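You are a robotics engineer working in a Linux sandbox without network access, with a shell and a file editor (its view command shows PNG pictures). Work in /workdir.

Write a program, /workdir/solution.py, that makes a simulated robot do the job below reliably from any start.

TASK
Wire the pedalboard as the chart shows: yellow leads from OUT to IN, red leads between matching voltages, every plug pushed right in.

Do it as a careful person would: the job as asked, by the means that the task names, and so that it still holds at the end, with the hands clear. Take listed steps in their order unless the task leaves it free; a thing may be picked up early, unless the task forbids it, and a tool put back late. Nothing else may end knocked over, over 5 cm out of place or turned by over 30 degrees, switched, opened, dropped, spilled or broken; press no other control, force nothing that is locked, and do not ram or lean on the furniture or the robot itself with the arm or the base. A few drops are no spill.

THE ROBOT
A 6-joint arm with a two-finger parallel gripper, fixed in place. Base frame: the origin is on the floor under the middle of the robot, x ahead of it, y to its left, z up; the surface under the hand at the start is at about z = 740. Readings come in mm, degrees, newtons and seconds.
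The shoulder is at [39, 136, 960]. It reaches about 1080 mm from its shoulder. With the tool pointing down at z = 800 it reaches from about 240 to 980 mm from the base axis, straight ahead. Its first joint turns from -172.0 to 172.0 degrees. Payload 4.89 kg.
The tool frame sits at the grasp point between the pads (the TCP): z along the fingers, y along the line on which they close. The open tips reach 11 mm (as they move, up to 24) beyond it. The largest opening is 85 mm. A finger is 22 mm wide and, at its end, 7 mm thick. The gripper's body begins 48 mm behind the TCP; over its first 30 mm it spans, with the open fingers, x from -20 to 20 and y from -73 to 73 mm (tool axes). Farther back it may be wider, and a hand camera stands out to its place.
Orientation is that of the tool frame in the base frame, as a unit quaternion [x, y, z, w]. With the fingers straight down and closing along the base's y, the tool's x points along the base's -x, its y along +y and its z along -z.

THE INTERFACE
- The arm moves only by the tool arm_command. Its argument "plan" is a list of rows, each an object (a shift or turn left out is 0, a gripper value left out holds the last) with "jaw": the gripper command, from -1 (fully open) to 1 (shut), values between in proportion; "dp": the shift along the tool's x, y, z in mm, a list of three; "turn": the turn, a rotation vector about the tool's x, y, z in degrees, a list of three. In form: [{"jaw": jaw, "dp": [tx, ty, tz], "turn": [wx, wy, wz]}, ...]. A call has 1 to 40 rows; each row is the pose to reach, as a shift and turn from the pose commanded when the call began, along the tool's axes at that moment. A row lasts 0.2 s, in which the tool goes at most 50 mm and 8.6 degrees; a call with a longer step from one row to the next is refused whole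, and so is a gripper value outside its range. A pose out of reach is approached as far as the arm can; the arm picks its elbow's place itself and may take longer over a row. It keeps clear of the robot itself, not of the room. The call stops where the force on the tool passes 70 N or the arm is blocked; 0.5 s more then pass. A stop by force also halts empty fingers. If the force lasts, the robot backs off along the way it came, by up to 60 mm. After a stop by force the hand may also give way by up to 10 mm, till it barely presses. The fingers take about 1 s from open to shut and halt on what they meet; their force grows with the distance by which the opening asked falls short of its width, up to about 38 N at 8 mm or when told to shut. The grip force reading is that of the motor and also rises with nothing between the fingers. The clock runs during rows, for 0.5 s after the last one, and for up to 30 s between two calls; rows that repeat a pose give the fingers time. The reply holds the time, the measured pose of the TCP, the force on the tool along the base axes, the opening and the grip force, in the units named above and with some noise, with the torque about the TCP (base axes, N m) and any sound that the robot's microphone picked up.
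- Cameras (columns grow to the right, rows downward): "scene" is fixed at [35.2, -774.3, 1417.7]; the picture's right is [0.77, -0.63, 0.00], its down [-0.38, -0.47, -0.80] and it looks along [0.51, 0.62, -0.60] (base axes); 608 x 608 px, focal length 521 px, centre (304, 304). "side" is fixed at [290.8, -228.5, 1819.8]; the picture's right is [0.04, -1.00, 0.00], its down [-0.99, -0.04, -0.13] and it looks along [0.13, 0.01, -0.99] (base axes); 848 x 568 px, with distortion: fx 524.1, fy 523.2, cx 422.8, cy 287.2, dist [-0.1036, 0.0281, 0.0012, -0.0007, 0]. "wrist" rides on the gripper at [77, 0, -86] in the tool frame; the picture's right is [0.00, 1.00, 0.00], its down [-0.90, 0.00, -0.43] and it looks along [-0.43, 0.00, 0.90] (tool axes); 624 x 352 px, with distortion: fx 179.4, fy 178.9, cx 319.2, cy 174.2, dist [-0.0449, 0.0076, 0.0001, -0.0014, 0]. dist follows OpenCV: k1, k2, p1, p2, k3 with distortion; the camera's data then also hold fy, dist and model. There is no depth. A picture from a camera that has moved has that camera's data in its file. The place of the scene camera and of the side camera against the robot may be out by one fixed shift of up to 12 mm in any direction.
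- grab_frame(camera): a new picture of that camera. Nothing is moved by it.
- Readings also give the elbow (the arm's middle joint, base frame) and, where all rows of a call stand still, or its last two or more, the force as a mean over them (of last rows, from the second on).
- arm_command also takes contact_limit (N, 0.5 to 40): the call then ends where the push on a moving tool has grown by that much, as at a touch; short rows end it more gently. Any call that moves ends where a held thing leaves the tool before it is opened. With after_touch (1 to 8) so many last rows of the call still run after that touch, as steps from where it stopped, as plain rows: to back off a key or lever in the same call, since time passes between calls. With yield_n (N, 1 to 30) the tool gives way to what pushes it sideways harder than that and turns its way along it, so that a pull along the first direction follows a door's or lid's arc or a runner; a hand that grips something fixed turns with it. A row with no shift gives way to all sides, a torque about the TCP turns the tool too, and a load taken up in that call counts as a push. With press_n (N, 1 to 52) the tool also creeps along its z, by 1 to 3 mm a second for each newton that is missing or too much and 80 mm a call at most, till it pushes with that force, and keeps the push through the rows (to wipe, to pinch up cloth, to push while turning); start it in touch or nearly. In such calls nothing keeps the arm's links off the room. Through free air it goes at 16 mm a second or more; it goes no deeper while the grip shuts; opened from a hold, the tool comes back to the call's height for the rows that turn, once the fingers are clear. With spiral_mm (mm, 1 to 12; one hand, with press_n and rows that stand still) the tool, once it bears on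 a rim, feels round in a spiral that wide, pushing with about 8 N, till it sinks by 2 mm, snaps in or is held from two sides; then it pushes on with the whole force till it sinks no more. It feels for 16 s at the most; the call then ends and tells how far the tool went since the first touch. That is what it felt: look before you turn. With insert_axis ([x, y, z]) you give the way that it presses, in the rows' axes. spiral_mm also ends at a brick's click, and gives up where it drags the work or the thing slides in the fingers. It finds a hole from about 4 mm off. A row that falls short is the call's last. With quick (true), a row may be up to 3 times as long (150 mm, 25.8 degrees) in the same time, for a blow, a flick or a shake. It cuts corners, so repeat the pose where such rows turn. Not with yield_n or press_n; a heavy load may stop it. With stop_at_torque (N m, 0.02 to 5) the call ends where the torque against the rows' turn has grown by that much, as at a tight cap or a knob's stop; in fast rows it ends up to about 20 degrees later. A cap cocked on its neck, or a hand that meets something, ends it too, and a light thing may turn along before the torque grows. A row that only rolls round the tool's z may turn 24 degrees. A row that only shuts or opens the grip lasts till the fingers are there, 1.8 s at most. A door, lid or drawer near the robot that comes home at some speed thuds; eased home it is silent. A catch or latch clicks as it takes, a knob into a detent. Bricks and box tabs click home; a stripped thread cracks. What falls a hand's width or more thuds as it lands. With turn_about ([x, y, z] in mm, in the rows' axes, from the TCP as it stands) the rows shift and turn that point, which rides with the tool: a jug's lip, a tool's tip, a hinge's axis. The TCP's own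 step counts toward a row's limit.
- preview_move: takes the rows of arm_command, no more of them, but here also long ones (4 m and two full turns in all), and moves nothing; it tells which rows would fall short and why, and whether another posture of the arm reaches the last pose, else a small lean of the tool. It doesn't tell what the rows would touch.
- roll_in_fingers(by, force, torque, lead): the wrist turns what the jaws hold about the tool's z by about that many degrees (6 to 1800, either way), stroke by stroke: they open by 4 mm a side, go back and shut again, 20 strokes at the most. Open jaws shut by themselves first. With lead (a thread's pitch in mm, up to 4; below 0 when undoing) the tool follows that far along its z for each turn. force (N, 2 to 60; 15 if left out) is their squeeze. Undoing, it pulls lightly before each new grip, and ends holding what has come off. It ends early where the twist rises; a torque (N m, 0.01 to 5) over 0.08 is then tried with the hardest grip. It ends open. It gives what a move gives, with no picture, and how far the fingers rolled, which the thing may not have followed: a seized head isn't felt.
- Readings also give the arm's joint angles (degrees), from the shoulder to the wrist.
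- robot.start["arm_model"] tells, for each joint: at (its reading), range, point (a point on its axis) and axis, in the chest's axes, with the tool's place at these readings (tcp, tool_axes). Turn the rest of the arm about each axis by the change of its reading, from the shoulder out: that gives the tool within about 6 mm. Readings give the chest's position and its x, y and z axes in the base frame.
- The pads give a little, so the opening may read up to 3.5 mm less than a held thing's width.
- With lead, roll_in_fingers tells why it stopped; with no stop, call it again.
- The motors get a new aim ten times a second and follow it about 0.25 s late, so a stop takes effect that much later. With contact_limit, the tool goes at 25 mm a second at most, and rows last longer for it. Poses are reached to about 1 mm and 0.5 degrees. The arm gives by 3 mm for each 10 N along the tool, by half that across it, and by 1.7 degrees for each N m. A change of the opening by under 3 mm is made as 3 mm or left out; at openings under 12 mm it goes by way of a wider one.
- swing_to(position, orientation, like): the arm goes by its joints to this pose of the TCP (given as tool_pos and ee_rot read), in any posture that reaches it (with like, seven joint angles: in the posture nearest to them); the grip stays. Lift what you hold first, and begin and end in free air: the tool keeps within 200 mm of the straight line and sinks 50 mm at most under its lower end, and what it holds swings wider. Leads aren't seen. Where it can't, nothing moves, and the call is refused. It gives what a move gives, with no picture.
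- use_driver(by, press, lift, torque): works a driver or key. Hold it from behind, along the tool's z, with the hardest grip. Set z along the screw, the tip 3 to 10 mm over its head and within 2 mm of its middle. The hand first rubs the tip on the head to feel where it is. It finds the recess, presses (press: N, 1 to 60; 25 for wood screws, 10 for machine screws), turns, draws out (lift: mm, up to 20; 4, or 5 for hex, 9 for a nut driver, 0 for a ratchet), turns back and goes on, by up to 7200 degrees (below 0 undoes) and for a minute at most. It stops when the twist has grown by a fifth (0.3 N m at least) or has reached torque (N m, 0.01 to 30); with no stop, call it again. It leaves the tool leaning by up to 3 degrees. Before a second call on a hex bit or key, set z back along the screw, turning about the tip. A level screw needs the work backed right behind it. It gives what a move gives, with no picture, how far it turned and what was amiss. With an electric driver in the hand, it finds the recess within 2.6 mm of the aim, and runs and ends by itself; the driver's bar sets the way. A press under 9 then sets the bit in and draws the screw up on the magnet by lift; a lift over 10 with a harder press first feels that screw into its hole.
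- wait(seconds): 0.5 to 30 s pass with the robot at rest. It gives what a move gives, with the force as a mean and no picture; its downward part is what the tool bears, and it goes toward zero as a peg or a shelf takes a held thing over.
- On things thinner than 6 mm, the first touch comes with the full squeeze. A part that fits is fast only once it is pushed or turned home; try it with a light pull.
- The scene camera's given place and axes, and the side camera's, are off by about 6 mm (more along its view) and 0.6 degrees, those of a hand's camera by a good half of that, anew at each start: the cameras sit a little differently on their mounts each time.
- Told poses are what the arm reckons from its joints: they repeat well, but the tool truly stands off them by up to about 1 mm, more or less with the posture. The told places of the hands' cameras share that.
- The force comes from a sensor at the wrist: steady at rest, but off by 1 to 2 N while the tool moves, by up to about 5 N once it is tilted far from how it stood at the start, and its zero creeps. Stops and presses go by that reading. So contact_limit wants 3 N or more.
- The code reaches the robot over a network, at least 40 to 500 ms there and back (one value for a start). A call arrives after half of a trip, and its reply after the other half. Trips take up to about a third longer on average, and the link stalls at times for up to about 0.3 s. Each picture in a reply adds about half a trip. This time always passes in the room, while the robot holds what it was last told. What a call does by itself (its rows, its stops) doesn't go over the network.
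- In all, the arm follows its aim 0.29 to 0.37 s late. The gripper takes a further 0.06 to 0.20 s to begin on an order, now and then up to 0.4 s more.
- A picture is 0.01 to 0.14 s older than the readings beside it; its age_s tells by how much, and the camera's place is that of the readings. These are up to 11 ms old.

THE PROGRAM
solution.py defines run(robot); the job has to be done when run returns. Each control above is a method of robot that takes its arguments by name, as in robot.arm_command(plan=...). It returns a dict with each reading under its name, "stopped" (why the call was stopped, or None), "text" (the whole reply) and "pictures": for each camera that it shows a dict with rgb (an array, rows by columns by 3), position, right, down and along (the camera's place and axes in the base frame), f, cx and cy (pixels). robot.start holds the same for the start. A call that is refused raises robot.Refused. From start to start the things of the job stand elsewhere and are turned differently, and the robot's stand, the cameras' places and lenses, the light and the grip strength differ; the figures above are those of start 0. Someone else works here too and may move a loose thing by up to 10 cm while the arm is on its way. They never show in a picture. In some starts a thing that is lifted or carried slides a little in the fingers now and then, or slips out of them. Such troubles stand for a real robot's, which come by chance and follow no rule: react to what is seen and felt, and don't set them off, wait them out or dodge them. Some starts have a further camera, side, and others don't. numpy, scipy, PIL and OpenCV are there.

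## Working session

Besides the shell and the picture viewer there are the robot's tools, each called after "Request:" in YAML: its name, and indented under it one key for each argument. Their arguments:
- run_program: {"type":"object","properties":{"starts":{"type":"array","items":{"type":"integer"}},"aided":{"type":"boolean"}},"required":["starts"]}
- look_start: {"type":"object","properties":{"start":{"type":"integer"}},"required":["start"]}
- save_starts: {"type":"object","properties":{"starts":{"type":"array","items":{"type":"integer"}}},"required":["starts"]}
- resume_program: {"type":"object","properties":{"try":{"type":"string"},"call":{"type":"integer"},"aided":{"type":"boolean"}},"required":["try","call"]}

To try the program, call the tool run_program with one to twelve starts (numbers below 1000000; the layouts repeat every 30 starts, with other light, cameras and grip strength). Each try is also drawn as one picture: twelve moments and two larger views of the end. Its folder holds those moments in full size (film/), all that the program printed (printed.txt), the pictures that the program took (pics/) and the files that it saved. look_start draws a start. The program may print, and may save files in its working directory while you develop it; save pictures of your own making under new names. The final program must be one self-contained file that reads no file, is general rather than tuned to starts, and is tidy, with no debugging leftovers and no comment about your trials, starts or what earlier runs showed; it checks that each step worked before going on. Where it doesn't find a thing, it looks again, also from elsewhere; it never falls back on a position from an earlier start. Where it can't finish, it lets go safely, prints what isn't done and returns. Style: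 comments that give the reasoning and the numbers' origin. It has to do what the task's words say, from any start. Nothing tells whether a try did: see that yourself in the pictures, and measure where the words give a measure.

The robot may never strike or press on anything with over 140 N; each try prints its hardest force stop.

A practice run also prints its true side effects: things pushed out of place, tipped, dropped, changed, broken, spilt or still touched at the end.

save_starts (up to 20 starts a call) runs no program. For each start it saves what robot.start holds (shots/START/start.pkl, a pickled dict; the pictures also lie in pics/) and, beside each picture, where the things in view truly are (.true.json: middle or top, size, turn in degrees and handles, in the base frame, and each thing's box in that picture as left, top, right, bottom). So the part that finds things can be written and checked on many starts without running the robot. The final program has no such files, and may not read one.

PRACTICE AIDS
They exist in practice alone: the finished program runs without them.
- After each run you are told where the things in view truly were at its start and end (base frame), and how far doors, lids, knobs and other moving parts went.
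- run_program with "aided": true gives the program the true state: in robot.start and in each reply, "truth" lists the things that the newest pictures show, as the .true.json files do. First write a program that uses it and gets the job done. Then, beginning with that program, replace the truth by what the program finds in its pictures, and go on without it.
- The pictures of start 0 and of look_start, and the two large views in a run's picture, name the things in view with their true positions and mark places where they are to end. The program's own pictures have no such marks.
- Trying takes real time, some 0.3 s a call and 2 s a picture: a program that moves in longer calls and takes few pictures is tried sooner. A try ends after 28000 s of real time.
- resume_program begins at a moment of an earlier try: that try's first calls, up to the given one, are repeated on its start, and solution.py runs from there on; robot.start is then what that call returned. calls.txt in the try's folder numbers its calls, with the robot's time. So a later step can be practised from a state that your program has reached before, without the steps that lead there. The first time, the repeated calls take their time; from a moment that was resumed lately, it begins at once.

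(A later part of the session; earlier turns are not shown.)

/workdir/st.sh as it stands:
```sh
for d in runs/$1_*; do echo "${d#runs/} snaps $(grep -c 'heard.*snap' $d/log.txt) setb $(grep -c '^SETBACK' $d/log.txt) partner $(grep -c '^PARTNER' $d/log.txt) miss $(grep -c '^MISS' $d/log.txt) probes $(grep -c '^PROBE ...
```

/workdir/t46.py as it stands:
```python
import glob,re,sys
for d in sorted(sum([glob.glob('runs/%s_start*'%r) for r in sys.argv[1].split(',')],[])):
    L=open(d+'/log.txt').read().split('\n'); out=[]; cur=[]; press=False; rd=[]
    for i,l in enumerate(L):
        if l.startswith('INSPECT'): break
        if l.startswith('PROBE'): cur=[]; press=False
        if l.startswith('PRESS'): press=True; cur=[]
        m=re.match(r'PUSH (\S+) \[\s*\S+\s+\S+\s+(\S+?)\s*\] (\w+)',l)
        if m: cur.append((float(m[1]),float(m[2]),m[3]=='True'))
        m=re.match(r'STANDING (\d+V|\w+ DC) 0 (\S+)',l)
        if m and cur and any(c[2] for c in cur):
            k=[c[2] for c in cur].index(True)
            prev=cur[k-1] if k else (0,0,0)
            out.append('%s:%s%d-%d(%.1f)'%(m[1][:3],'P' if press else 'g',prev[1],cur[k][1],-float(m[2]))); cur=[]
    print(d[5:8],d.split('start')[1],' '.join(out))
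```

Request:
run_program:
  starts: [1290,1294,1295,1296,1297,1298,1299,1300,1301,1305,1308,1309]

```text
start 1290: the program ran to its end; ended at 967 s after 448 calls; force stops 0; side effects: none; picture: runs/045_start1290/film.png
truly, at the start (base frame, mm): yellow patch lead middle [476.0, -523.0, 744.0]; yellow patch plug middle [455.0, -442.0, 747.0], turned 20.0 degrees; yellow patch plug middle [497.0, -442.0, 747.0], turned 163.0 degrees; yellow patch lead middle [595.0, -546.0, 744.0]; yellow patch plug middle [546.0, -479.0, 747.0], turned 41.0 degrees; yellow patch plug middle [585.0, -463.0, 747.0], turned -176.0 degrees; yellow patch lead middle [654.0, -468.0, 744.0]; yellow patch plug middle [663.0, -386.0, 747.0], turned -1.0 degrees; yellow patch plug middle [702.0, -401.0, 747.0], turned 142.0 degrees; red power lead middle [350.0, 242.0, 742.0]; red power plug middle [368.0, 147.0, 746.0], turned -160.0 degrees; red power plug middle [406.0, 164.0, 746.0], turned -159.0 degrees; red power lead middle [429.0, 192.0, 742.0]; red power plug middle [431.0, 95.0, 746.0], turned 20.0 degrees; red power plug middle [471.0, 107.0, 746.0], turned -169.0 degrees; red power lead middle [601.0, 236.0, 742.0]
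truly, at the end (base frame, mm): yellow patch lead middle [524.0, -167.0, 891.0]; yellow patch plug middle [520.0, -190.0, 811.0], turned 9.0 degrees; yellow patch plug middle [520.0, -144.0, 811.0], turned 5.0 degrees; yellow patch lead middle [523.0, -272.0, 891.0]; yellow patch plug middle [519.0, -295.0, 811.0], turned 9.0 degrees; yellow patch plug middle [519.0, -250.0, 811.0], turned 5.0 degrees; yellow patch lead middle [507.0, -65.0, 872.0]; yellow patch plug middle [520.0, -84.0, 811.0], turned -5.0 degrees; yellow patch plug middle [521.0, -39.0, 811.0], turned -8.0 degrees; red power lead middle [547.0, -245.0, 850.0]; red power plug middle [518.0, -326.0, 819.0], turned 175.0 degrees; red power plug middle [596.0, -258.0, 819.0], turned -107.0 degrees; red power lead middle [576.0, -97.0, 871.0]; red power plug middle [597.0, -198.0, 819.0], turned -133.0 degrees; red power plug middle [521.0, -10.0, 820.0], turned 168.0 degrees; red power lead middle [576.0, -74.0, 848.0]
All seven leads are plugged in.

start 1294: the program ran to its end; ended at 945 s after 469 calls; force stops 0; side effects: none; picture: runs/045_start1294/film.png
truly, at the start (base frame, mm): yellow patch lead middle [378.0, -508.0, 744.0]; yellow patch plug middle [371.0, -425.0, 747.0], turned 10.0 degrees; yellow patch plug middle [412.0, -433.0, 747.0], turned 153.0 degrees; yellow patch lead middle [542.0, -527.0, 744.0]; yellow patch plug middle [538.0, -444.0, 747.0], turned 8.0 degrees; yellow patch plug middle [579.0, -453.0, 747.0], turned 151.0 degrees; yellow patch lead middle [633.0, -534.0, 744.0]; yellow patch plug middle [619.0, -452.0, 747.0], turned 15.0 degrees; yellow patch plug middle [661.0, -456.0, 747.0], turned 158.0 degrees; red power lead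 middle [433.0, 174.0, 742.0]; red power plug middle [378.0, 95.0, 746.0], turned -10.0 degrees; red power plug middle [417.0, 79.0, 746.0], turned 139.0 degrees; red power lead middle [496.0, 236.0, 742.0]; red power plug middle [483.0, 140.0, 746.0], turned 12.0 degrees; red power plug middle [524.0, 144.0, 746.0], turned 171.0 degrees; red power lead middle [569.0, 266.0, 742.0]
truly, at the end (base frame, mm): yellow patch lead middle [592.0, -165.0, 891.0]; yellow patch plug middle [588.0, -187.0, 811.0], turned -5.0 degrees; yellow patch plug middle [587.0, -141.0, 811.0], turned -7.0 degrees; yellow patch lead middle [589.0, -265.0, 889.0]; yellow patch plug middle [590.0, -292.0, 812.0], turned 11.0 degrees; yellow patch plug middle [589.0, -246.0, 811.0], turned 6.0 degrees; yellow patch lead middle [590.0, -57.0, 891.0]; yellow patch plug middle [587.0, -81.0, 811.0], turned 11.0 degrees; yellow patch plug middle [586.0, -36.0, 811.0], turned 7.0 degrees; red power lead middle [625.0, -242.0, 877.0]; red power plug middle [590.0, -322.0, 819.0], turned -178.0 degrees; red power plug middle [666.0, -253.0, 819.0], turned -88.0 degrees; red power lead middle [642.0, -92.0, 871.0]; red power plug middle [665.0, -192.0, 819.0], turned -125.0 degrees; red power plug middle [586.0, -6.0, 820.0], turned -174.0 degrees; red power lead middle [643.0, -71.0, 859.0]
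All seven leads are plugged in.

start 1295: the program ran to its end; ended at 1487 s after 796 calls; force stops 0; side effects: none; picture: runs/045_start1295/film.png
truly, at the start (base frame, mm): yellow patch lead middle [620.0, -406.0, 744.0]; yellow patch plug middle [576.0, -335.0, 747.0], turned 37.0 degrees; yellow patch plug middle [616.0, -323.0, 747.0], turned -180.0 degrees; yellow patch lead middle [674.0, -384.0, 744.0]; yellow patch plug middle [665.0, -302.0, 747.0], turned 11.0 degrees; yellow patch plug middle [707.0, -308.0, 747.0], turned 154.0 degrees; yellow patch lead middle [803.0, -422.0, 744.0]; yellow patch plug middle [766.0, -347.0, 747.0], turned 31.0 degrees; yellow patch plug middle [808.0, -339.0, 747.0], turned 174.0 degrees; red power lead middle [584.0, 359.0, 742.0]; red power plug middle [551.0, 268.0, 746.0], turned 5.0 degrees; red power plug middle [593.0, 263.0, 746.0], turned 159.0 degrees; red power lead middle [650.0, 381.0, 742.0]; red power plug middle [635.0, 286.0, 746.0], turned 15.0 degrees; red power plug middle [677.0, 288.0, 746.0], turned 170.0 degrees; red power lead middle [878.0, 286.0, 744.0]
truly, at the end (base frame, mm): yellow patch lead middle [682.0, 97.0, 891.0]; yellow patch plug middle [675.0, 74.0, 811.0], turned 1.0 degrees; yellow patch plug middle [681.0, 119.0, 811.0], turned -1.0 degrees; yellow patch lead middle [668.0, -8.0, 891.0]; yellow patch plug middle [661.0, -31.0, 811.0], turned -2.0 degrees; yellow patch plug middle [667.0, 15.0, 811.0], turned -2.0 degrees; yellow patch lead middle [653.0, -114.0, 891.0]; yellow patch plug middle [646.0, -135.0, 811.0], turned -15.0 degrees; yellow patch plug middle [652.0, -90.0, 811.0], turned -19.0 degrees; red power lead middle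 [678.0, 50.0, 845.0]; red power plug middle [736.0, -48.0, 819.0], turned -113.0 degrees; red power plug middle [685.0, 149.0, 819.0], turned -22.0 degrees; red power lead middle [740.0, 71.0, 853.0]; red power plug middle [671.0, 45.0, 820.0], turned 144.0 degrees; red power plug middle [744.0, 11.0, 819.0], turned -100.0 degrees; red power lead middle [774.0, 250.0, 742.0]
9V there was no room to take the plug
9V something is in the way
9V something is in the way
9V something is in the way
9V something is in the way
9V something is in the way
9V something is in the way
9V something is in the way
9V something is in the way
9V something is in the way
9V something is in the way
9V something is in the way
9V something is in the way
9V something is in the way
9V something is in the way
9V something is in the way
9V something is in the way
9V something is in the way
Not done: the lead between 9V and FUZZ DC.

start 1296: the program ran to its end; ended at 1011 s after 477 calls; force stops 0; side effects: none; picture: runs/045_start1296/film.png
truly, at the start (base frame, mm): yellow patch lead middle [584.0, -602.0, 744.0]; yellow patch plug middle [594.0, -519.0, 747.0], turned -2.0 degrees; yellow patch plug middle [633.0, -535.0, 747.0], turned 141.0 degrees; yellow patch lead middle [729.0, -598.0, 744.0]; yellow patch plug middle [695.0, -523.0, 747.0], turned 29.0 degrees; yellow patch plug middle [737.0, -516.0, 747.0], turned 172.0 degrees; yellow patch lead middle [793.0, -616.0, 744.0]; yellow patch plug middle [778.0, -534.0, 747.0], turned 16.0 degrees; yellow patch plug middle [820.0, -537.0, 747.0], turned 159.0 degrees; red power lead middle [532.0, 181.0, 742.0]; red power plug middle [543.0, 85.0, 746.0], turned 31.0 degrees; red power plug middle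 [582.0, 98.0, 746.0], turned -175.0 degrees; red power lead middle [635.0, 189.0, 742.0]; red power plug middle [628.0, 93.0, 746.0], turned 20.0 degrees; red power plug middle [669.0, 99.0, 746.0], turned 175.0 degrees; red power lead middle [740.0, 178.0, 742.0]
truly, at the end (base frame, mm): yellow patch lead middle [686.0, -96.0, 891.0]; yellow patch plug middle [678.0, -118.0, 811.0], turned 0.0 degrees; yellow patch plug middle [686.0, -74.0, 811.0], turned -4.0 degrees; yellow patch lead middle [644.0, -301.0, 886.0]; yellow patch plug middle [640.0, -326.0, 811.0], turned -4.0 degrees; yellow patch plug middle [648.0, -282.0, 811.0], turned -7.0 degrees; yellow patch lead middle [666.0, -202.0, 891.0]; yellow patch plug middle [659.0, -223.0, 812.0], turned -16.0 degrees; yellow patch plug middle [667.0, -177.0, 811.0], turned -20.0 degrees; red power lead middle [681.0, -285.0, 880.0]; red power plug middle [635.0, -356.0, 819.0], turned 171.0 degrees; red power plug middle [723.0, -303.0, 819.0], turned -109.0 degrees; red power lead middle [727.0, -141.0, 876.0]; red power plug middle [734.0, -243.0, 819.0], turned -133.0 degrees; red power plug middle [691.0, -45.0, 819.0], turned 179.0 degrees; red power lead middle [742.0, -129.0, 835.0]
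All seven leads are plugged in.

start 1297: the program ran to its end; ended at 1161 s after 577 calls; force stops 0; side effects: none; picture: runs/045_start1297/film.png
truly, at the start (base frame, mm): yellow patch lead middle [484.0, -527.0, 747.0]; yellow patch plug middle [524.0, -461.0, 750.0], turned -59.0 degrees; yellow patch plug middle [549.0, -489.0, 747.0], turned -63.0 degrees; yellow patch lead middle [630.0, -535.0, 744.0]; yellow patch plug middle [628.0, -453.0, 747.0], turned -7.0 degrees; yellow patch plug middle [665.0, -459.0, 747.0], turned 158.0 degrees; yellow patch lead middle [751.0, -537.0, 744.0]; yellow patch plug middle [723.0, -459.0, 747.0], turned 25.0 degrees; yellow patch plug middle [765.0, -455.0, 747.0], turned 168.0 degrees; red power lead middle [485.0, 212.0, 742.0]; red power plug middle [486.0, 115.0, 746.0], turned 25.0 degrees; red power plug middle [526.0, 125.0, 746.0], turned 179.0 degrees; red power lead middle [598.0, 248.0, 742.0]; red power plug middle [565.0, 157.0, 746.0], turned 5.0 degrees; red power plug middle [606.0, 152.0, 746.0], turned 159.0 degrees; red power lead middle [663.0, 197.0, 742.0]
truly, at the end (base frame, mm): yellow patch lead middle [612.0, -162.0, 891.0]; yellow patch plug middle [615.0, -141.0, 811.0], turned 178.0 degrees; yellow patch plug middle [615.0, -187.0, 811.0], turned 180.0 degrees; yellow patch lead middle [612.0, -60.0, 886.0]; yellow patch plug middle [614.0, -81.0, 811.0], turned -8.0 degrees; yellow patch plug middle [613.0, -36.0, 811.0], turned -14.0 degrees; yellow patch lead middle [620.0, -267.0, 891.0]; yellow patch plug middle [617.0, -292.0, 811.0], turned 4.0 degrees; yellow patch plug middle [616.0, -247.0, 811.0], turned 6.0 degrees; red power lead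 middle [655.0, -245.0, 844.0]; red power plug middle [693.0, -253.0, 819.0], turned -92.0 degrees; red power plug middle [617.0, -322.0, 819.0], turned -176.0 degrees; red power lead middle [667.0, -93.0, 877.0]; red power plug middle [693.0, -193.0, 819.0], turned -128.0 degrees; red power plug middle [613.0, -6.0, 819.0], turned -174.0 degrees; red power lead middle [675.0, -75.0, 841.0]
TREMOLO IN the lead's other plug is not in sight
All seven leads are plugged in.

start 1298: the program ran to its end; ended at 1104 s after 515 calls; force stops 0; side effects: none; picture: runs/045_start1298/film.png
truly, at the start (base frame, mm): yellow patch lead middle [570.0, -363.0, 744.0]; yellow patch plug middle [533.0, -288.0, 747.0], turned 32.0 degrees; yellow patch plug middle [575.0, -280.0, 747.0], turned 175.0 degrees; yellow patch lead middle [723.0, -365.0, 744.0]; yellow patch plug middle [700.0, -286.0, 747.0], turned 22.0 degrees; yellow patch plug middle [742.0, -284.0, 747.0], turned 165.0 degrees; yellow patch lead middle [798.0, -370.0, 744.0]; yellow patch plug middle [777.0, -290.0, 747.0], turned 21.0 degrees; yellow patch plug middle [819.0, -290.0, 747.0], turned 163.0 degrees; red power lead middle [570.0, 365.0, 742.0]; red power plug middle [519.0, 283.0, 746.0], turned -7.0 degrees; red power plug middle [559.0, 269.0, 746.0], turned 147.0 degrees; red power lead middle [637.0, 365.0, 742.0]; red power plug middle [616.0, 270.0, 746.0], turned 12.0 degrees; red power plug middle [658.0, 271.0, 746.0], turned 166.0 degrees; red power lead middle [761.0, 400.0, 742.0]
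truly, at the end (base frame, mm): yellow patch lead middle [665.0, 91.0, 865.0]; yellow patch plug middle [686.0, 84.0, 811.0], turned -2.0 degrees; yellow patch plug middle [681.0, 128.0, 811.0], turned -4.0 degrees; yellow patch lead middle [698.0, 4.0, 891.0]; yellow patch plug middle [696.0, -22.0, 811.0], turned 16.0 degrees; yellow patch plug middle [691.0, 24.0, 812.0], turned 12.0 degrees; yellow patch lead middle [706.0, -105.0, 891.0]; yellow patch plug middle [705.0, -127.0, 811.0], turned 3.0 degrees; yellow patch plug middle [701.0, -82.0, 811.0], turned -4.0 degrees; red power lead middle [743.0, 77.0, 869.0]; red power plug middle [773.0, -22.0, 819.0], turned -122.0 degrees; red power plug middle [679.0, 158.0, 819.0], turned -168.0 degrees; red power lead middle [750.0, 91.0, 835.0]; red power plug middle [689.0, 54.0, 819.0], turned 162.0 degrees; red power plug middle [767.0, 38.0, 819.0], turned -93.0 degrees; red power lead middle [703.0, 40.0, 857.0]
DRIVE IN the plug sits askew in the fingers
All seven leads are plugged in.

start 1299: the program ran to its end; ended at 962 s after 481 calls; force stops 0; side effects: none; picture: runs/045_start1299/film.png
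truly, at the start (base frame, mm): yellow patch lead middle [422.0, -536.0, 744.0]; yellow patch plug middle [439.0, -455.0, 747.0], turned -6.0 degrees; yellow patch plug middle [477.0, -473.0, 747.0], turned 137.0 degrees; yellow patch lead middle [600.0, -528.0, 744.0]; yellow patch plug middle [591.0, -445.0, 747.0], turned 12.0 degrees; yellow patch plug middle [633.0, -451.0, 747.0], turned 155.0 degrees; yellow patch lead middle [705.0, -516.0, 744.0]; yellow patch plug middle [696.0, -434.0, 747.0], turned 12.0 degrees; yellow patch plug middle [737.0, -440.0, 747.0], turned 155.0 degrees; red power lead middle [421.0, 162.0, 742.0]; red power plug middle [427.0, 66.0, 746.0], turned 28.0 degrees; red power plug middle [467.0, 78.0, 746.0], turned -177.0 degrees; red power lead middle [570.0, 229.0, 743.0]; red power plug middle [517.0, 146.0, 746.0], turned 159.0 degrees; red power plug middle [556.0, 135.0, 746.0], turned 159.0 degrees; red power lead middle [620.0, 225.0, 743.0]
truly, at the end (base frame, mm): yellow patch lead middle [636.0, -40.0, 891.0]; yellow patch plug middle [632.0, -62.0, 811.0], turned -5.0 degrees; yellow patch plug middle [633.0, -17.0, 811.0], turned -7.0 degrees; yellow patch lead middle [634.0, -144.0, 891.0]; yellow patch plug middle [630.0, -168.0, 811.0], turned 10.0 degrees; yellow patch plug middle [631.0, -122.0, 811.0], turned 7.0 degrees; yellow patch lead middle [630.0, -249.0, 891.0]; yellow patch plug middle [628.0, -273.0, 812.0], turned 9.0 degrees; yellow patch plug middle [629.0, -228.0, 811.0], turned 6.0 degrees; red power lead middle [657.0, -222.0, 850.0]; red power plug middle [628.0, -303.0, 819.0], turned 173.0 degrees; red power plug middle [706.0, -236.0, 819.0], turned -100.0 degrees; red power lead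 middle [685.0, -75.0, 877.0]; red power plug middle [707.0, -176.0, 819.0], turned -132.0 degrees; red power plug middle [633.0, 13.0, 819.0], turned 177.0 degrees; red power lead middle [690.0, -60.0, 835.0]
All seven leads are plugged in.

start 1300: the program ran to its end; ended at 925 s after 465 calls; force stops 0; side effects: none; picture: runs/045_start1300/film.png
truly, at the start (base frame, mm): yellow patch lead middle [375.0, -591.0, 744.0]; yellow patch plug middle [372.0, -508.0, 747.0], turned 8.0 degrees; yellow patch plug middle [413.0, -517.0, 747.0], turned 151.0 degrees; yellow patch lead middle [556.0, -584.0, 744.0]; yellow patch plug middle [521.0, -510.0, 747.0], turned 31.0 degrees; yellow patch plug middle [562.0, -502.0, 747.0], turned 174.0 degrees; yellow patch lead middle [681.0, -599.0, 744.0]; yellow patch plug middle [642.0, -526.0, 747.0], turned 33.0 degrees; yellow patch plug middle [683.0, -516.0, 747.0], turned 177.0 degrees; red power lead middle [409.0, 194.0, 742.0]; red power plug middle [384.0, 101.0, 746.0], turned 10.0 degrees; red power plug middle [426.0, 99.0, 746.0], turned 164.0 degrees; red power lead middle [501.0, 205.0, 742.0]; red power plug middle [476.0, 112.0, 746.0], turned 9.0 degrees; red power plug middle [518.0, 110.0, 746.0], turned 164.0 degrees; red power lead middle [571.0, 183.0, 742.0]
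truly, at the end (base frame, mm): yellow patch lead middle [551.0, -211.0, 891.0]; yellow patch plug middle [550.0, -234.0, 811.0], turned -1.0 degrees; yellow patch plug middle [545.0, -188.0, 811.0], turned -4.0 degrees; yellow patch lead middle [543.0, -104.0, 891.0]; yellow patch plug middle [538.0, -128.0, 811.0], turned 16.0 degrees; yellow patch plug middle [533.0, -83.0, 812.0], turned 13.0 degrees; yellow patch lead middle [563.0, -314.0, 891.0]; yellow patch plug middle [561.0, -338.0, 811.0], turned 12.0 degrees; yellow patch plug middle [556.0, -293.0, 811.0], turned 11.0 degrees; red power lead middle [583.0, -285.0, 855.0]; red power plug middle [564.0, -368.0, 819.0], turned 177.0 degrees; red power plug middle [633.0, -292.0, 819.0], turned -92.0 degrees; red power lead middle [593.0, -134.0, 877.0]; red power plug middle [627.0, -232.0, 819.0], turned -120.0 degrees; red power plug middle [530.0, -54.0, 820.0], turned -168.0 degrees; red power lead middle [573.0, -123.0, 889.0]
All seven leads are plugged in.

start 1301: the program ran to its end; ended at 1098 s after 560 calls; force stops 0; side effects: none; picture: runs/045_start1301/film.png
truly, at the start (base frame, mm): yellow patch lead middle [565.0, -482.0, 744.0]; yellow patch plug middle [581.0, -401.0, 747.0], turned -6.0 degrees; yellow patch plug middle [619.0, -419.0, 747.0], turned 138.0 degrees; yellow patch lead middle [756.0, -472.0, 744.0]; yellow patch plug middle [725.0, -395.0, 747.0], turned 28.0 degrees; yellow patch plug middle [766.0, -389.0, 747.0], turned 171.0 degrees; yellow patch lead middle [824.0, -499.0, 744.0]; yellow patch plug middle [815.0, -417.0, 747.0], turned 12.0 degrees; yellow patch plug middle [857.0, -423.0, 747.0], turned 155.0 degrees; red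 power lead middle [575.0, 308.0, 742.0]; red power plug middle [570.0, 212.0, 746.0], turned 21.0 degrees; red power plug middle [612.0, 218.0, 746.0], turned 176.0 degrees; red power lead middle [733.0, 274.0, 742.0]; red power plug middle [671.0, 206.0, 746.0], turned 145.0 degrees; red power plug middle [704.0, 178.0, 746.0], turned 120.0 degrees; red power lead middle [755.0, 271.0, 745.0]
truly, at the end (base frame, mm): yellow patch lead middle [694.0, 8.0, 888.0]; yellow patch plug middle [697.0, -14.0, 811.0], turned -1.0 degrees; yellow patch plug middle [692.0, 31.0, 811.0], turned -7.0 degrees; yellow patch lead middle [707.0, -95.0, 891.0]; yellow patch plug middle [709.0, -119.0, 811.0], turned 16.0 degrees; yellow patch plug middle [704.0, -73.0, 811.0], turned 12.0 degrees; yellow patch lead middle [719.0, -199.0, 888.0]; yellow patch plug middle [720.0, -224.0, 812.0], turned 17.0 degrees; yellow patch plug middle [715.0, -179.0, 811.0], turned 13.0 degrees; red power lead middle [751.0, -20.0, 878.0]; red power plug middle [786.0, -118.0, 819.0], turned -123.0 degrees; red power plug middle [689.0, 60.0, 819.0], turned -165.0 degrees; red power lead middle [759.0, -4.0, 837.0]; red power plug middle [701.0, -44.0, 819.0], turned 141.0 degrees; red power plug middle [780.0, -58.0, 820.0], turned -91.0 degrees; red power lead middle [724.0, -50.0, 876.0]
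All seven leads are plugged in.

start 1305: the program ran to its end; ended at 1142 s after 516 calls; force stops 0; side effects: none; picture: runs/045_start1305/film.png
truly, at the start (base frame, mm): yellow patch lead middle [615.0, -585.0, 744.0]; yellow patch plug middle [572.0, -514.0, 747.0], turned 37.0 degrees; yellow patch plug middle [612.0, -502.0, 747.0], turned -180.0 degrees; yellow patch lead middle [715.0, -619.0, 744.0]; yellow patch plug middle [693.0, -538.0, 747.0], turned 20.0 degrees; yellow patch plug middle [735.0, -538.0, 747.0], turned 163.0 degrees; yellow patch lead middle [814.0, -611.0, 744.0]; yellow patch plug middle [801.0, -529.0, 747.0], turned 14.0 degrees; yellow patch plug middle [843.0, -533.0, 747.0], turned 157.0 degrees; red power lead middle [527.0, 160.0, 742.0]; red power plug middle [526.0, 64.0, 746.0], turned 23.0 degrees; red power plug middle [567.0, 72.0, 746.0], turned 178.0 degrees; red power lead middle [658.0, 207.0, 742.0]; red power plug middle [619.0, 119.0, 746.0], turned 1.0 degrees; red power plug middle [660.0, 111.0, 746.0], turned 155.0 degrees; red power lead middle [724.0, 173.0, 742.0]
truly, at the end (base frame, mm): yellow patch lead middle [715.0, -106.0, 891.0]; yellow patch plug middle [707.0, -129.0, 811.0], turned 9.0 degrees; yellow patch plug middle [706.0, -85.0, 811.0], turned 9.0 degrees; yellow patch lead middle [718.0, -320.0, 891.0]; yellow patch plug middle [715.0, -340.0, 811.0], turned -5.0 degrees; yellow patch plug middle [713.0, -295.0, 811.0], turned -8.0 degrees; yellow patch lead middle [714.0, -214.0, 891.0]; yellow patch plug middle [711.0, -235.0, 811.0], turned -5.0 degrees; yellow patch plug middle [709.0, -189.0, 811.0], turned -11.0 degrees; red power lead middle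 [741.0, -289.0, 848.0]; red power plug middle [716.0, -370.0, 820.0], turned -179.0 degrees; red power plug middle [790.0, -300.0, 819.0], turned -89.0 degrees; red power lead middle [761.0, -140.0, 877.0]; red power plug middle [788.0, -239.0, 819.0], turned -127.0 degrees; red power plug middle [704.0, -55.0, 819.0], turned -173.0 degrees; red power lead middle [743.0, -126.0, 886.0]
All seven leads are plugged in.

start 1308: the program ran to its end; ended at 1058 s after 516 calls; force stops 0; side effects: none; picture: runs/045_start1308/film.png
truly, at the start (base frame, mm): yellow patch lead middle [556.0, -460.0, 744.0]; yellow patch plug middle [580.0, -381.0, 747.0], turned -23.0 degrees; yellow patch plug middle [616.0, -403.0, 747.0], turned 131.0 degrees; yellow patch lead middle [774.0, -485.0, 744.0]; yellow patch plug middle [720.0, -422.0, 747.0], turned 46.0 degrees; yellow patch plug middle [758.0, -403.0, 747.0], turned -171.0 degrees; yellow patch lead middle [887.0, -490.0, 744.0]; yellow patch plug middle [866.0, -410.0, 747.0], turned 20.0 degrees; yellow patch plug middle [908.0, -410.0, 747.0], turned 163.0 degrees; red power lead middle [619.0, 288.0, 742.0]; red power plug middle [572.0, 203.0, 746.0], turned -5.0 degrees; red power plug middle [612.0, 191.0, 746.0], turned 150.0 degrees; red power lead middle [708.0, 278.0, 742.0]; red power plug middle [670.0, 189.0, 746.0], turned 2.0 degrees; red power plug middle [712.0, 182.0, 746.0], turned 156.0 degrees; red power lead middle [785.0, 310.0, 742.0]
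truly, at the end (base frame, mm): yellow patch lead middle [705.0, 12.0, 857.0]; yellow patch plug middle [731.0, -6.0, 811.0], turned -5.0 degrees; yellow patch plug middle [728.0, 39.0, 811.0], turned -8.0 degrees; yellow patch lead middle [739.0, -190.0, 884.0]; yellow patch plug middle [742.0, -217.0, 811.0], turned 12.0 degrees; yellow patch plug middle [739.0, -172.0, 811.0], turned 9.0 degrees; yellow patch lead middle [739.0, -89.0, 890.0]; yellow patch plug middle [736.0, -112.0, 811.0], turned -7.0 degrees; yellow patch plug middle [734.0, -66.0, 812.0], turned -13.0 degrees; red power lead middle [770.0, -168.0, 879.0]; red power plug middle [744.0, -247.0, 819.0], turned 179.0 degrees; red power plug middle [817.0, -175.0, 819.0], turned -89.0 degrees; red power lead middle [788.0, 6.0, 857.0]; red power plug middle [732.0, -36.0, 820.0], turned 128.0 degrees; red power plug middle [811.0, -55.0, 819.0], turned -94.0 degrees; red power lead middle [763.0, -38.0, 849.0]
All seven leads are plugged in.

start 1309: the program ran to its end; ended at 1752 s after 901 calls; force stops 0; side effects: none; picture: runs/045_start1309/film.png
truly, at the start (base frame, mm): yellow patch lead middle [549.0, -404.0, 744.0]; yellow patch plug middle [507.0, -333.0, 747.0], turned 36.0 degrees; yellow patch plug middle [547.0, -321.0, 747.0], turned 179.0 degrees; yellow patch lead middle [661.0, -371.0, 744.0]; yellow patch plug middle [631.0, -294.0, 747.0], turned 26.0 degrees; yellow patch plug middle [673.0, -289.0, 747.0], turned 169.0 degrees; yellow patch lead middle [775.0, -285.0, 744.0]; yellow patch plug middle [767.0, -203.0, 747.0], turned 11.0 degrees; yellow patch plug middle [808.0, -209.0, 747.0], turned 154.0 degrees; red power lead middle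 [477.0, 403.0, 742.0]; red power plug middle [466.0, 307.0, 746.0], turned 18.0 degrees; red power plug middle [507.0, 311.0, 746.0], turned 172.0 degrees; red power lead middle [584.0, 388.0, 742.0]; red power plug middle [575.0, 292.0, 746.0], turned 19.0 degrees; red power plug middle [616.0, 297.0, 746.0], turned 173.0 degrees; red power lead middle [656.0, 398.0, 742.0]
truly, at the end (base frame, mm): yellow patch lead middle [578.0, 110.0, 859.0]; yellow patch plug middle [601.0, 92.0, 811.0], turned -2.0 degrees; yellow patch plug middle [598.0, 136.0, 811.0], turned -10.0 degrees; yellow patch lead middle [610.0, 8.0, 891.0]; yellow patch plug middle [607.0, -14.0, 811.0], turned -3.0 degrees; yellow patch plug middle [605.0, 32.0, 811.0], turned -7.0 degrees; yellow patch lead middle [614.0, -97.0, 891.0]; yellow patch plug middle [614.0, -119.0, 811.0], turned 12.0 degrees; yellow patch plug middle [611.0, -74.0, 811.0], turned 9.0 degrees; red power lead middle [662.0, 97.0, 833.0]; red power plug middle [603.0, 62.0, 819.0], turned 153.0 degrees; red power plug middle [681.0, 43.0, 819.0], turned -95.0 degrees; red power lead middle [622.0, -67.0, 854.0]; red power plug middle [615.0, -148.0, 820.0], turned -167.0 degrees; red power plug middle [687.0, -76.0, 820.0], turned -90.0 degrees; red power lead middle [655.0, 83.0, 877.0]
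18V the free end cannot be taken the right way round
18V the plug is not home in DRIVE DC
18V the plug is not home in DRIVE DC
18V the plug is not home in DRIVE DC
18V something is in the way
All seven leads are plugged in.
```

```bash
cd /workdir && bash st.sh 045 | cut -c1-200; python3 t46.py 045
```

```text
045_start1290 snaps 14 setb 0 partner 18 miss 0 probes 11 press 6 put 0 leant 
045_start1294 snaps 14 setb 0 partner 18 miss 0 probes 11 press 6 put 0 leant 
045_start1295 snaps 12 setb 18 partner 23 miss 2 probes 9 press 8 put 1 leant 
045_start1296 snaps 14 setb 0 partner 19 miss 0 probes 11 press 3 put 2 leant 
045_start1297 snaps 14 setb 1 partner 46 miss 5 probes 11 press 6 put 2 leant 
045_start1298 snaps 14 setb 1 partner 17 miss 0 probes 11 press 6 put 2 leant 8
045_start1299 snaps 14 setb 0 partner 12 miss 0 probes 11 press 8 put 0 leant 
045_start1300 snaps 14 setb 0 partner 15 miss 0 probes 11 press 6 put 1 leant 
045_start1301 snaps 14 setb 0 partner 18 miss 1 probes 11 press 9 put 2 leant 
045_start1305 snaps 14 setb 0 partner 17 miss 0 probes 11 press 8 put 2 leant 
045_start1308 snaps 14 setb 0 partner 21 miss 0 probes 11 press 6 put 2 leant 6
045_start1309 snaps 14 setb 5 partner 22 miss 2 probes 11 press 28 put 0 leant 13
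045 1290 18V:g0-8(0.4) DRI:g0-7(0.4) 15V:g12-12(-0.1) TRE:P19-19(0.1) ECH:P17-17(0.6) 12V:g15-15(0.4) 9V:g11-12(0.1) FUZ:g9-16(0.1)
045 1294 18V:g11-13(-0.1) DRI:P18-17(0.4) 15V:g0-7(-0.1) TRE:P17-19(0.4) ECH:g13-12(0.4) 12V:g10-12(0.1) 9V:g10-12(-0.1) FUZ:P17-17(0.1)
045 1295 18V:P16-18(0.9) DRI:g13-12(0.9) 15V:g13-13(-0.4) TRE:P23-23(0.9) ECH:g12-12(0.1) 12V:g8-14(0.1)
045 1296 18V:g0-9(-0.6) DRI:g12-12(-0.9) 15V:g0-9(0.1) TRE:g11-13(0.1) ECH:P16-16(-0.1) 12V:g8-13(-0.4) 9V:g0-8(-0.9) FUZ:g12-11(0.1)
045 1297 18V:P17-17(-0.4) DRI:g14-15(0.4) 15V:g14-10(0.1) TRE:g12-11(0.4) ECH:P9-11(0.1) 12V:g13-12(0.1) 9V:P17-16(0.1) FUZ:g0-8(0.1)
045 1298 18V:P21-21(1.1) DRI:g10-13(1.1) 15V:g13-11(0.4) TRE:g13-13(0.4) ECH:P21-22(1.9) 12V:g0-9(0.1) 9V:g8-13(0.1) FUZ:g13-12(0.4)
045 1299 18V:g11-15(0.6) DRI:P17-18(0.6) 15V:P16-16(1.6) TRE:P9-15(1.4) ECH:g0-9(0.4) 12V:P16-17(0.4) 9V:g13-10(0.6) FUZ:g0-9(0.9)
045 1300 18V:g14-15(-0.4) DRI:g0-7(0.4) 15V:g13-13(-0.1) TRE:P16-18(0.6) ECH:P18-18(1.1) 12V:g13-10(-0.1) 9V:g12-12(0.1) FUZ:g0-8(0.6)
045 1301 18V:g12-11(1.1) DRI:P16-16(0.9) 15V:P16-17(1.4) TRE:g11-12(0.9) ECH:g10-12(1.1) 12V:g11-12(0.4) 9V:P16-15(-0.4) FUZ:g13-11(1.1)
045 1305 18V:g0-9(0.1) DRI:P16-17(1.4) 15V:P14-16(0.6) TRE:g8-12(-0.1) ECH:g11-10(0.4) 12V:P15-16(0.4) 9V:g11-11(-0.1) FUZ:P15-17(0.9)
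045 1308 18V:g12-13(0.6) DRI:g10-13(0.6) 15V:g12-16(0.1) TRE:P23-23(1.1) ECH:P16-17(1.1) 12V:P23-23(-0.1) 9V:g0-6(0.4) FUZ:g11-11(0.9)
045 1309 18V:P17-16(0.4) DRI:P23-27(1.1) 15V:g13-11(0.1) TRE:P17-17(1.1) ECH:g12-11(0.6) 12V:P17-18(0.4) 9V:P17-18(-0.4) FUZ:P17-18(0.6)
```

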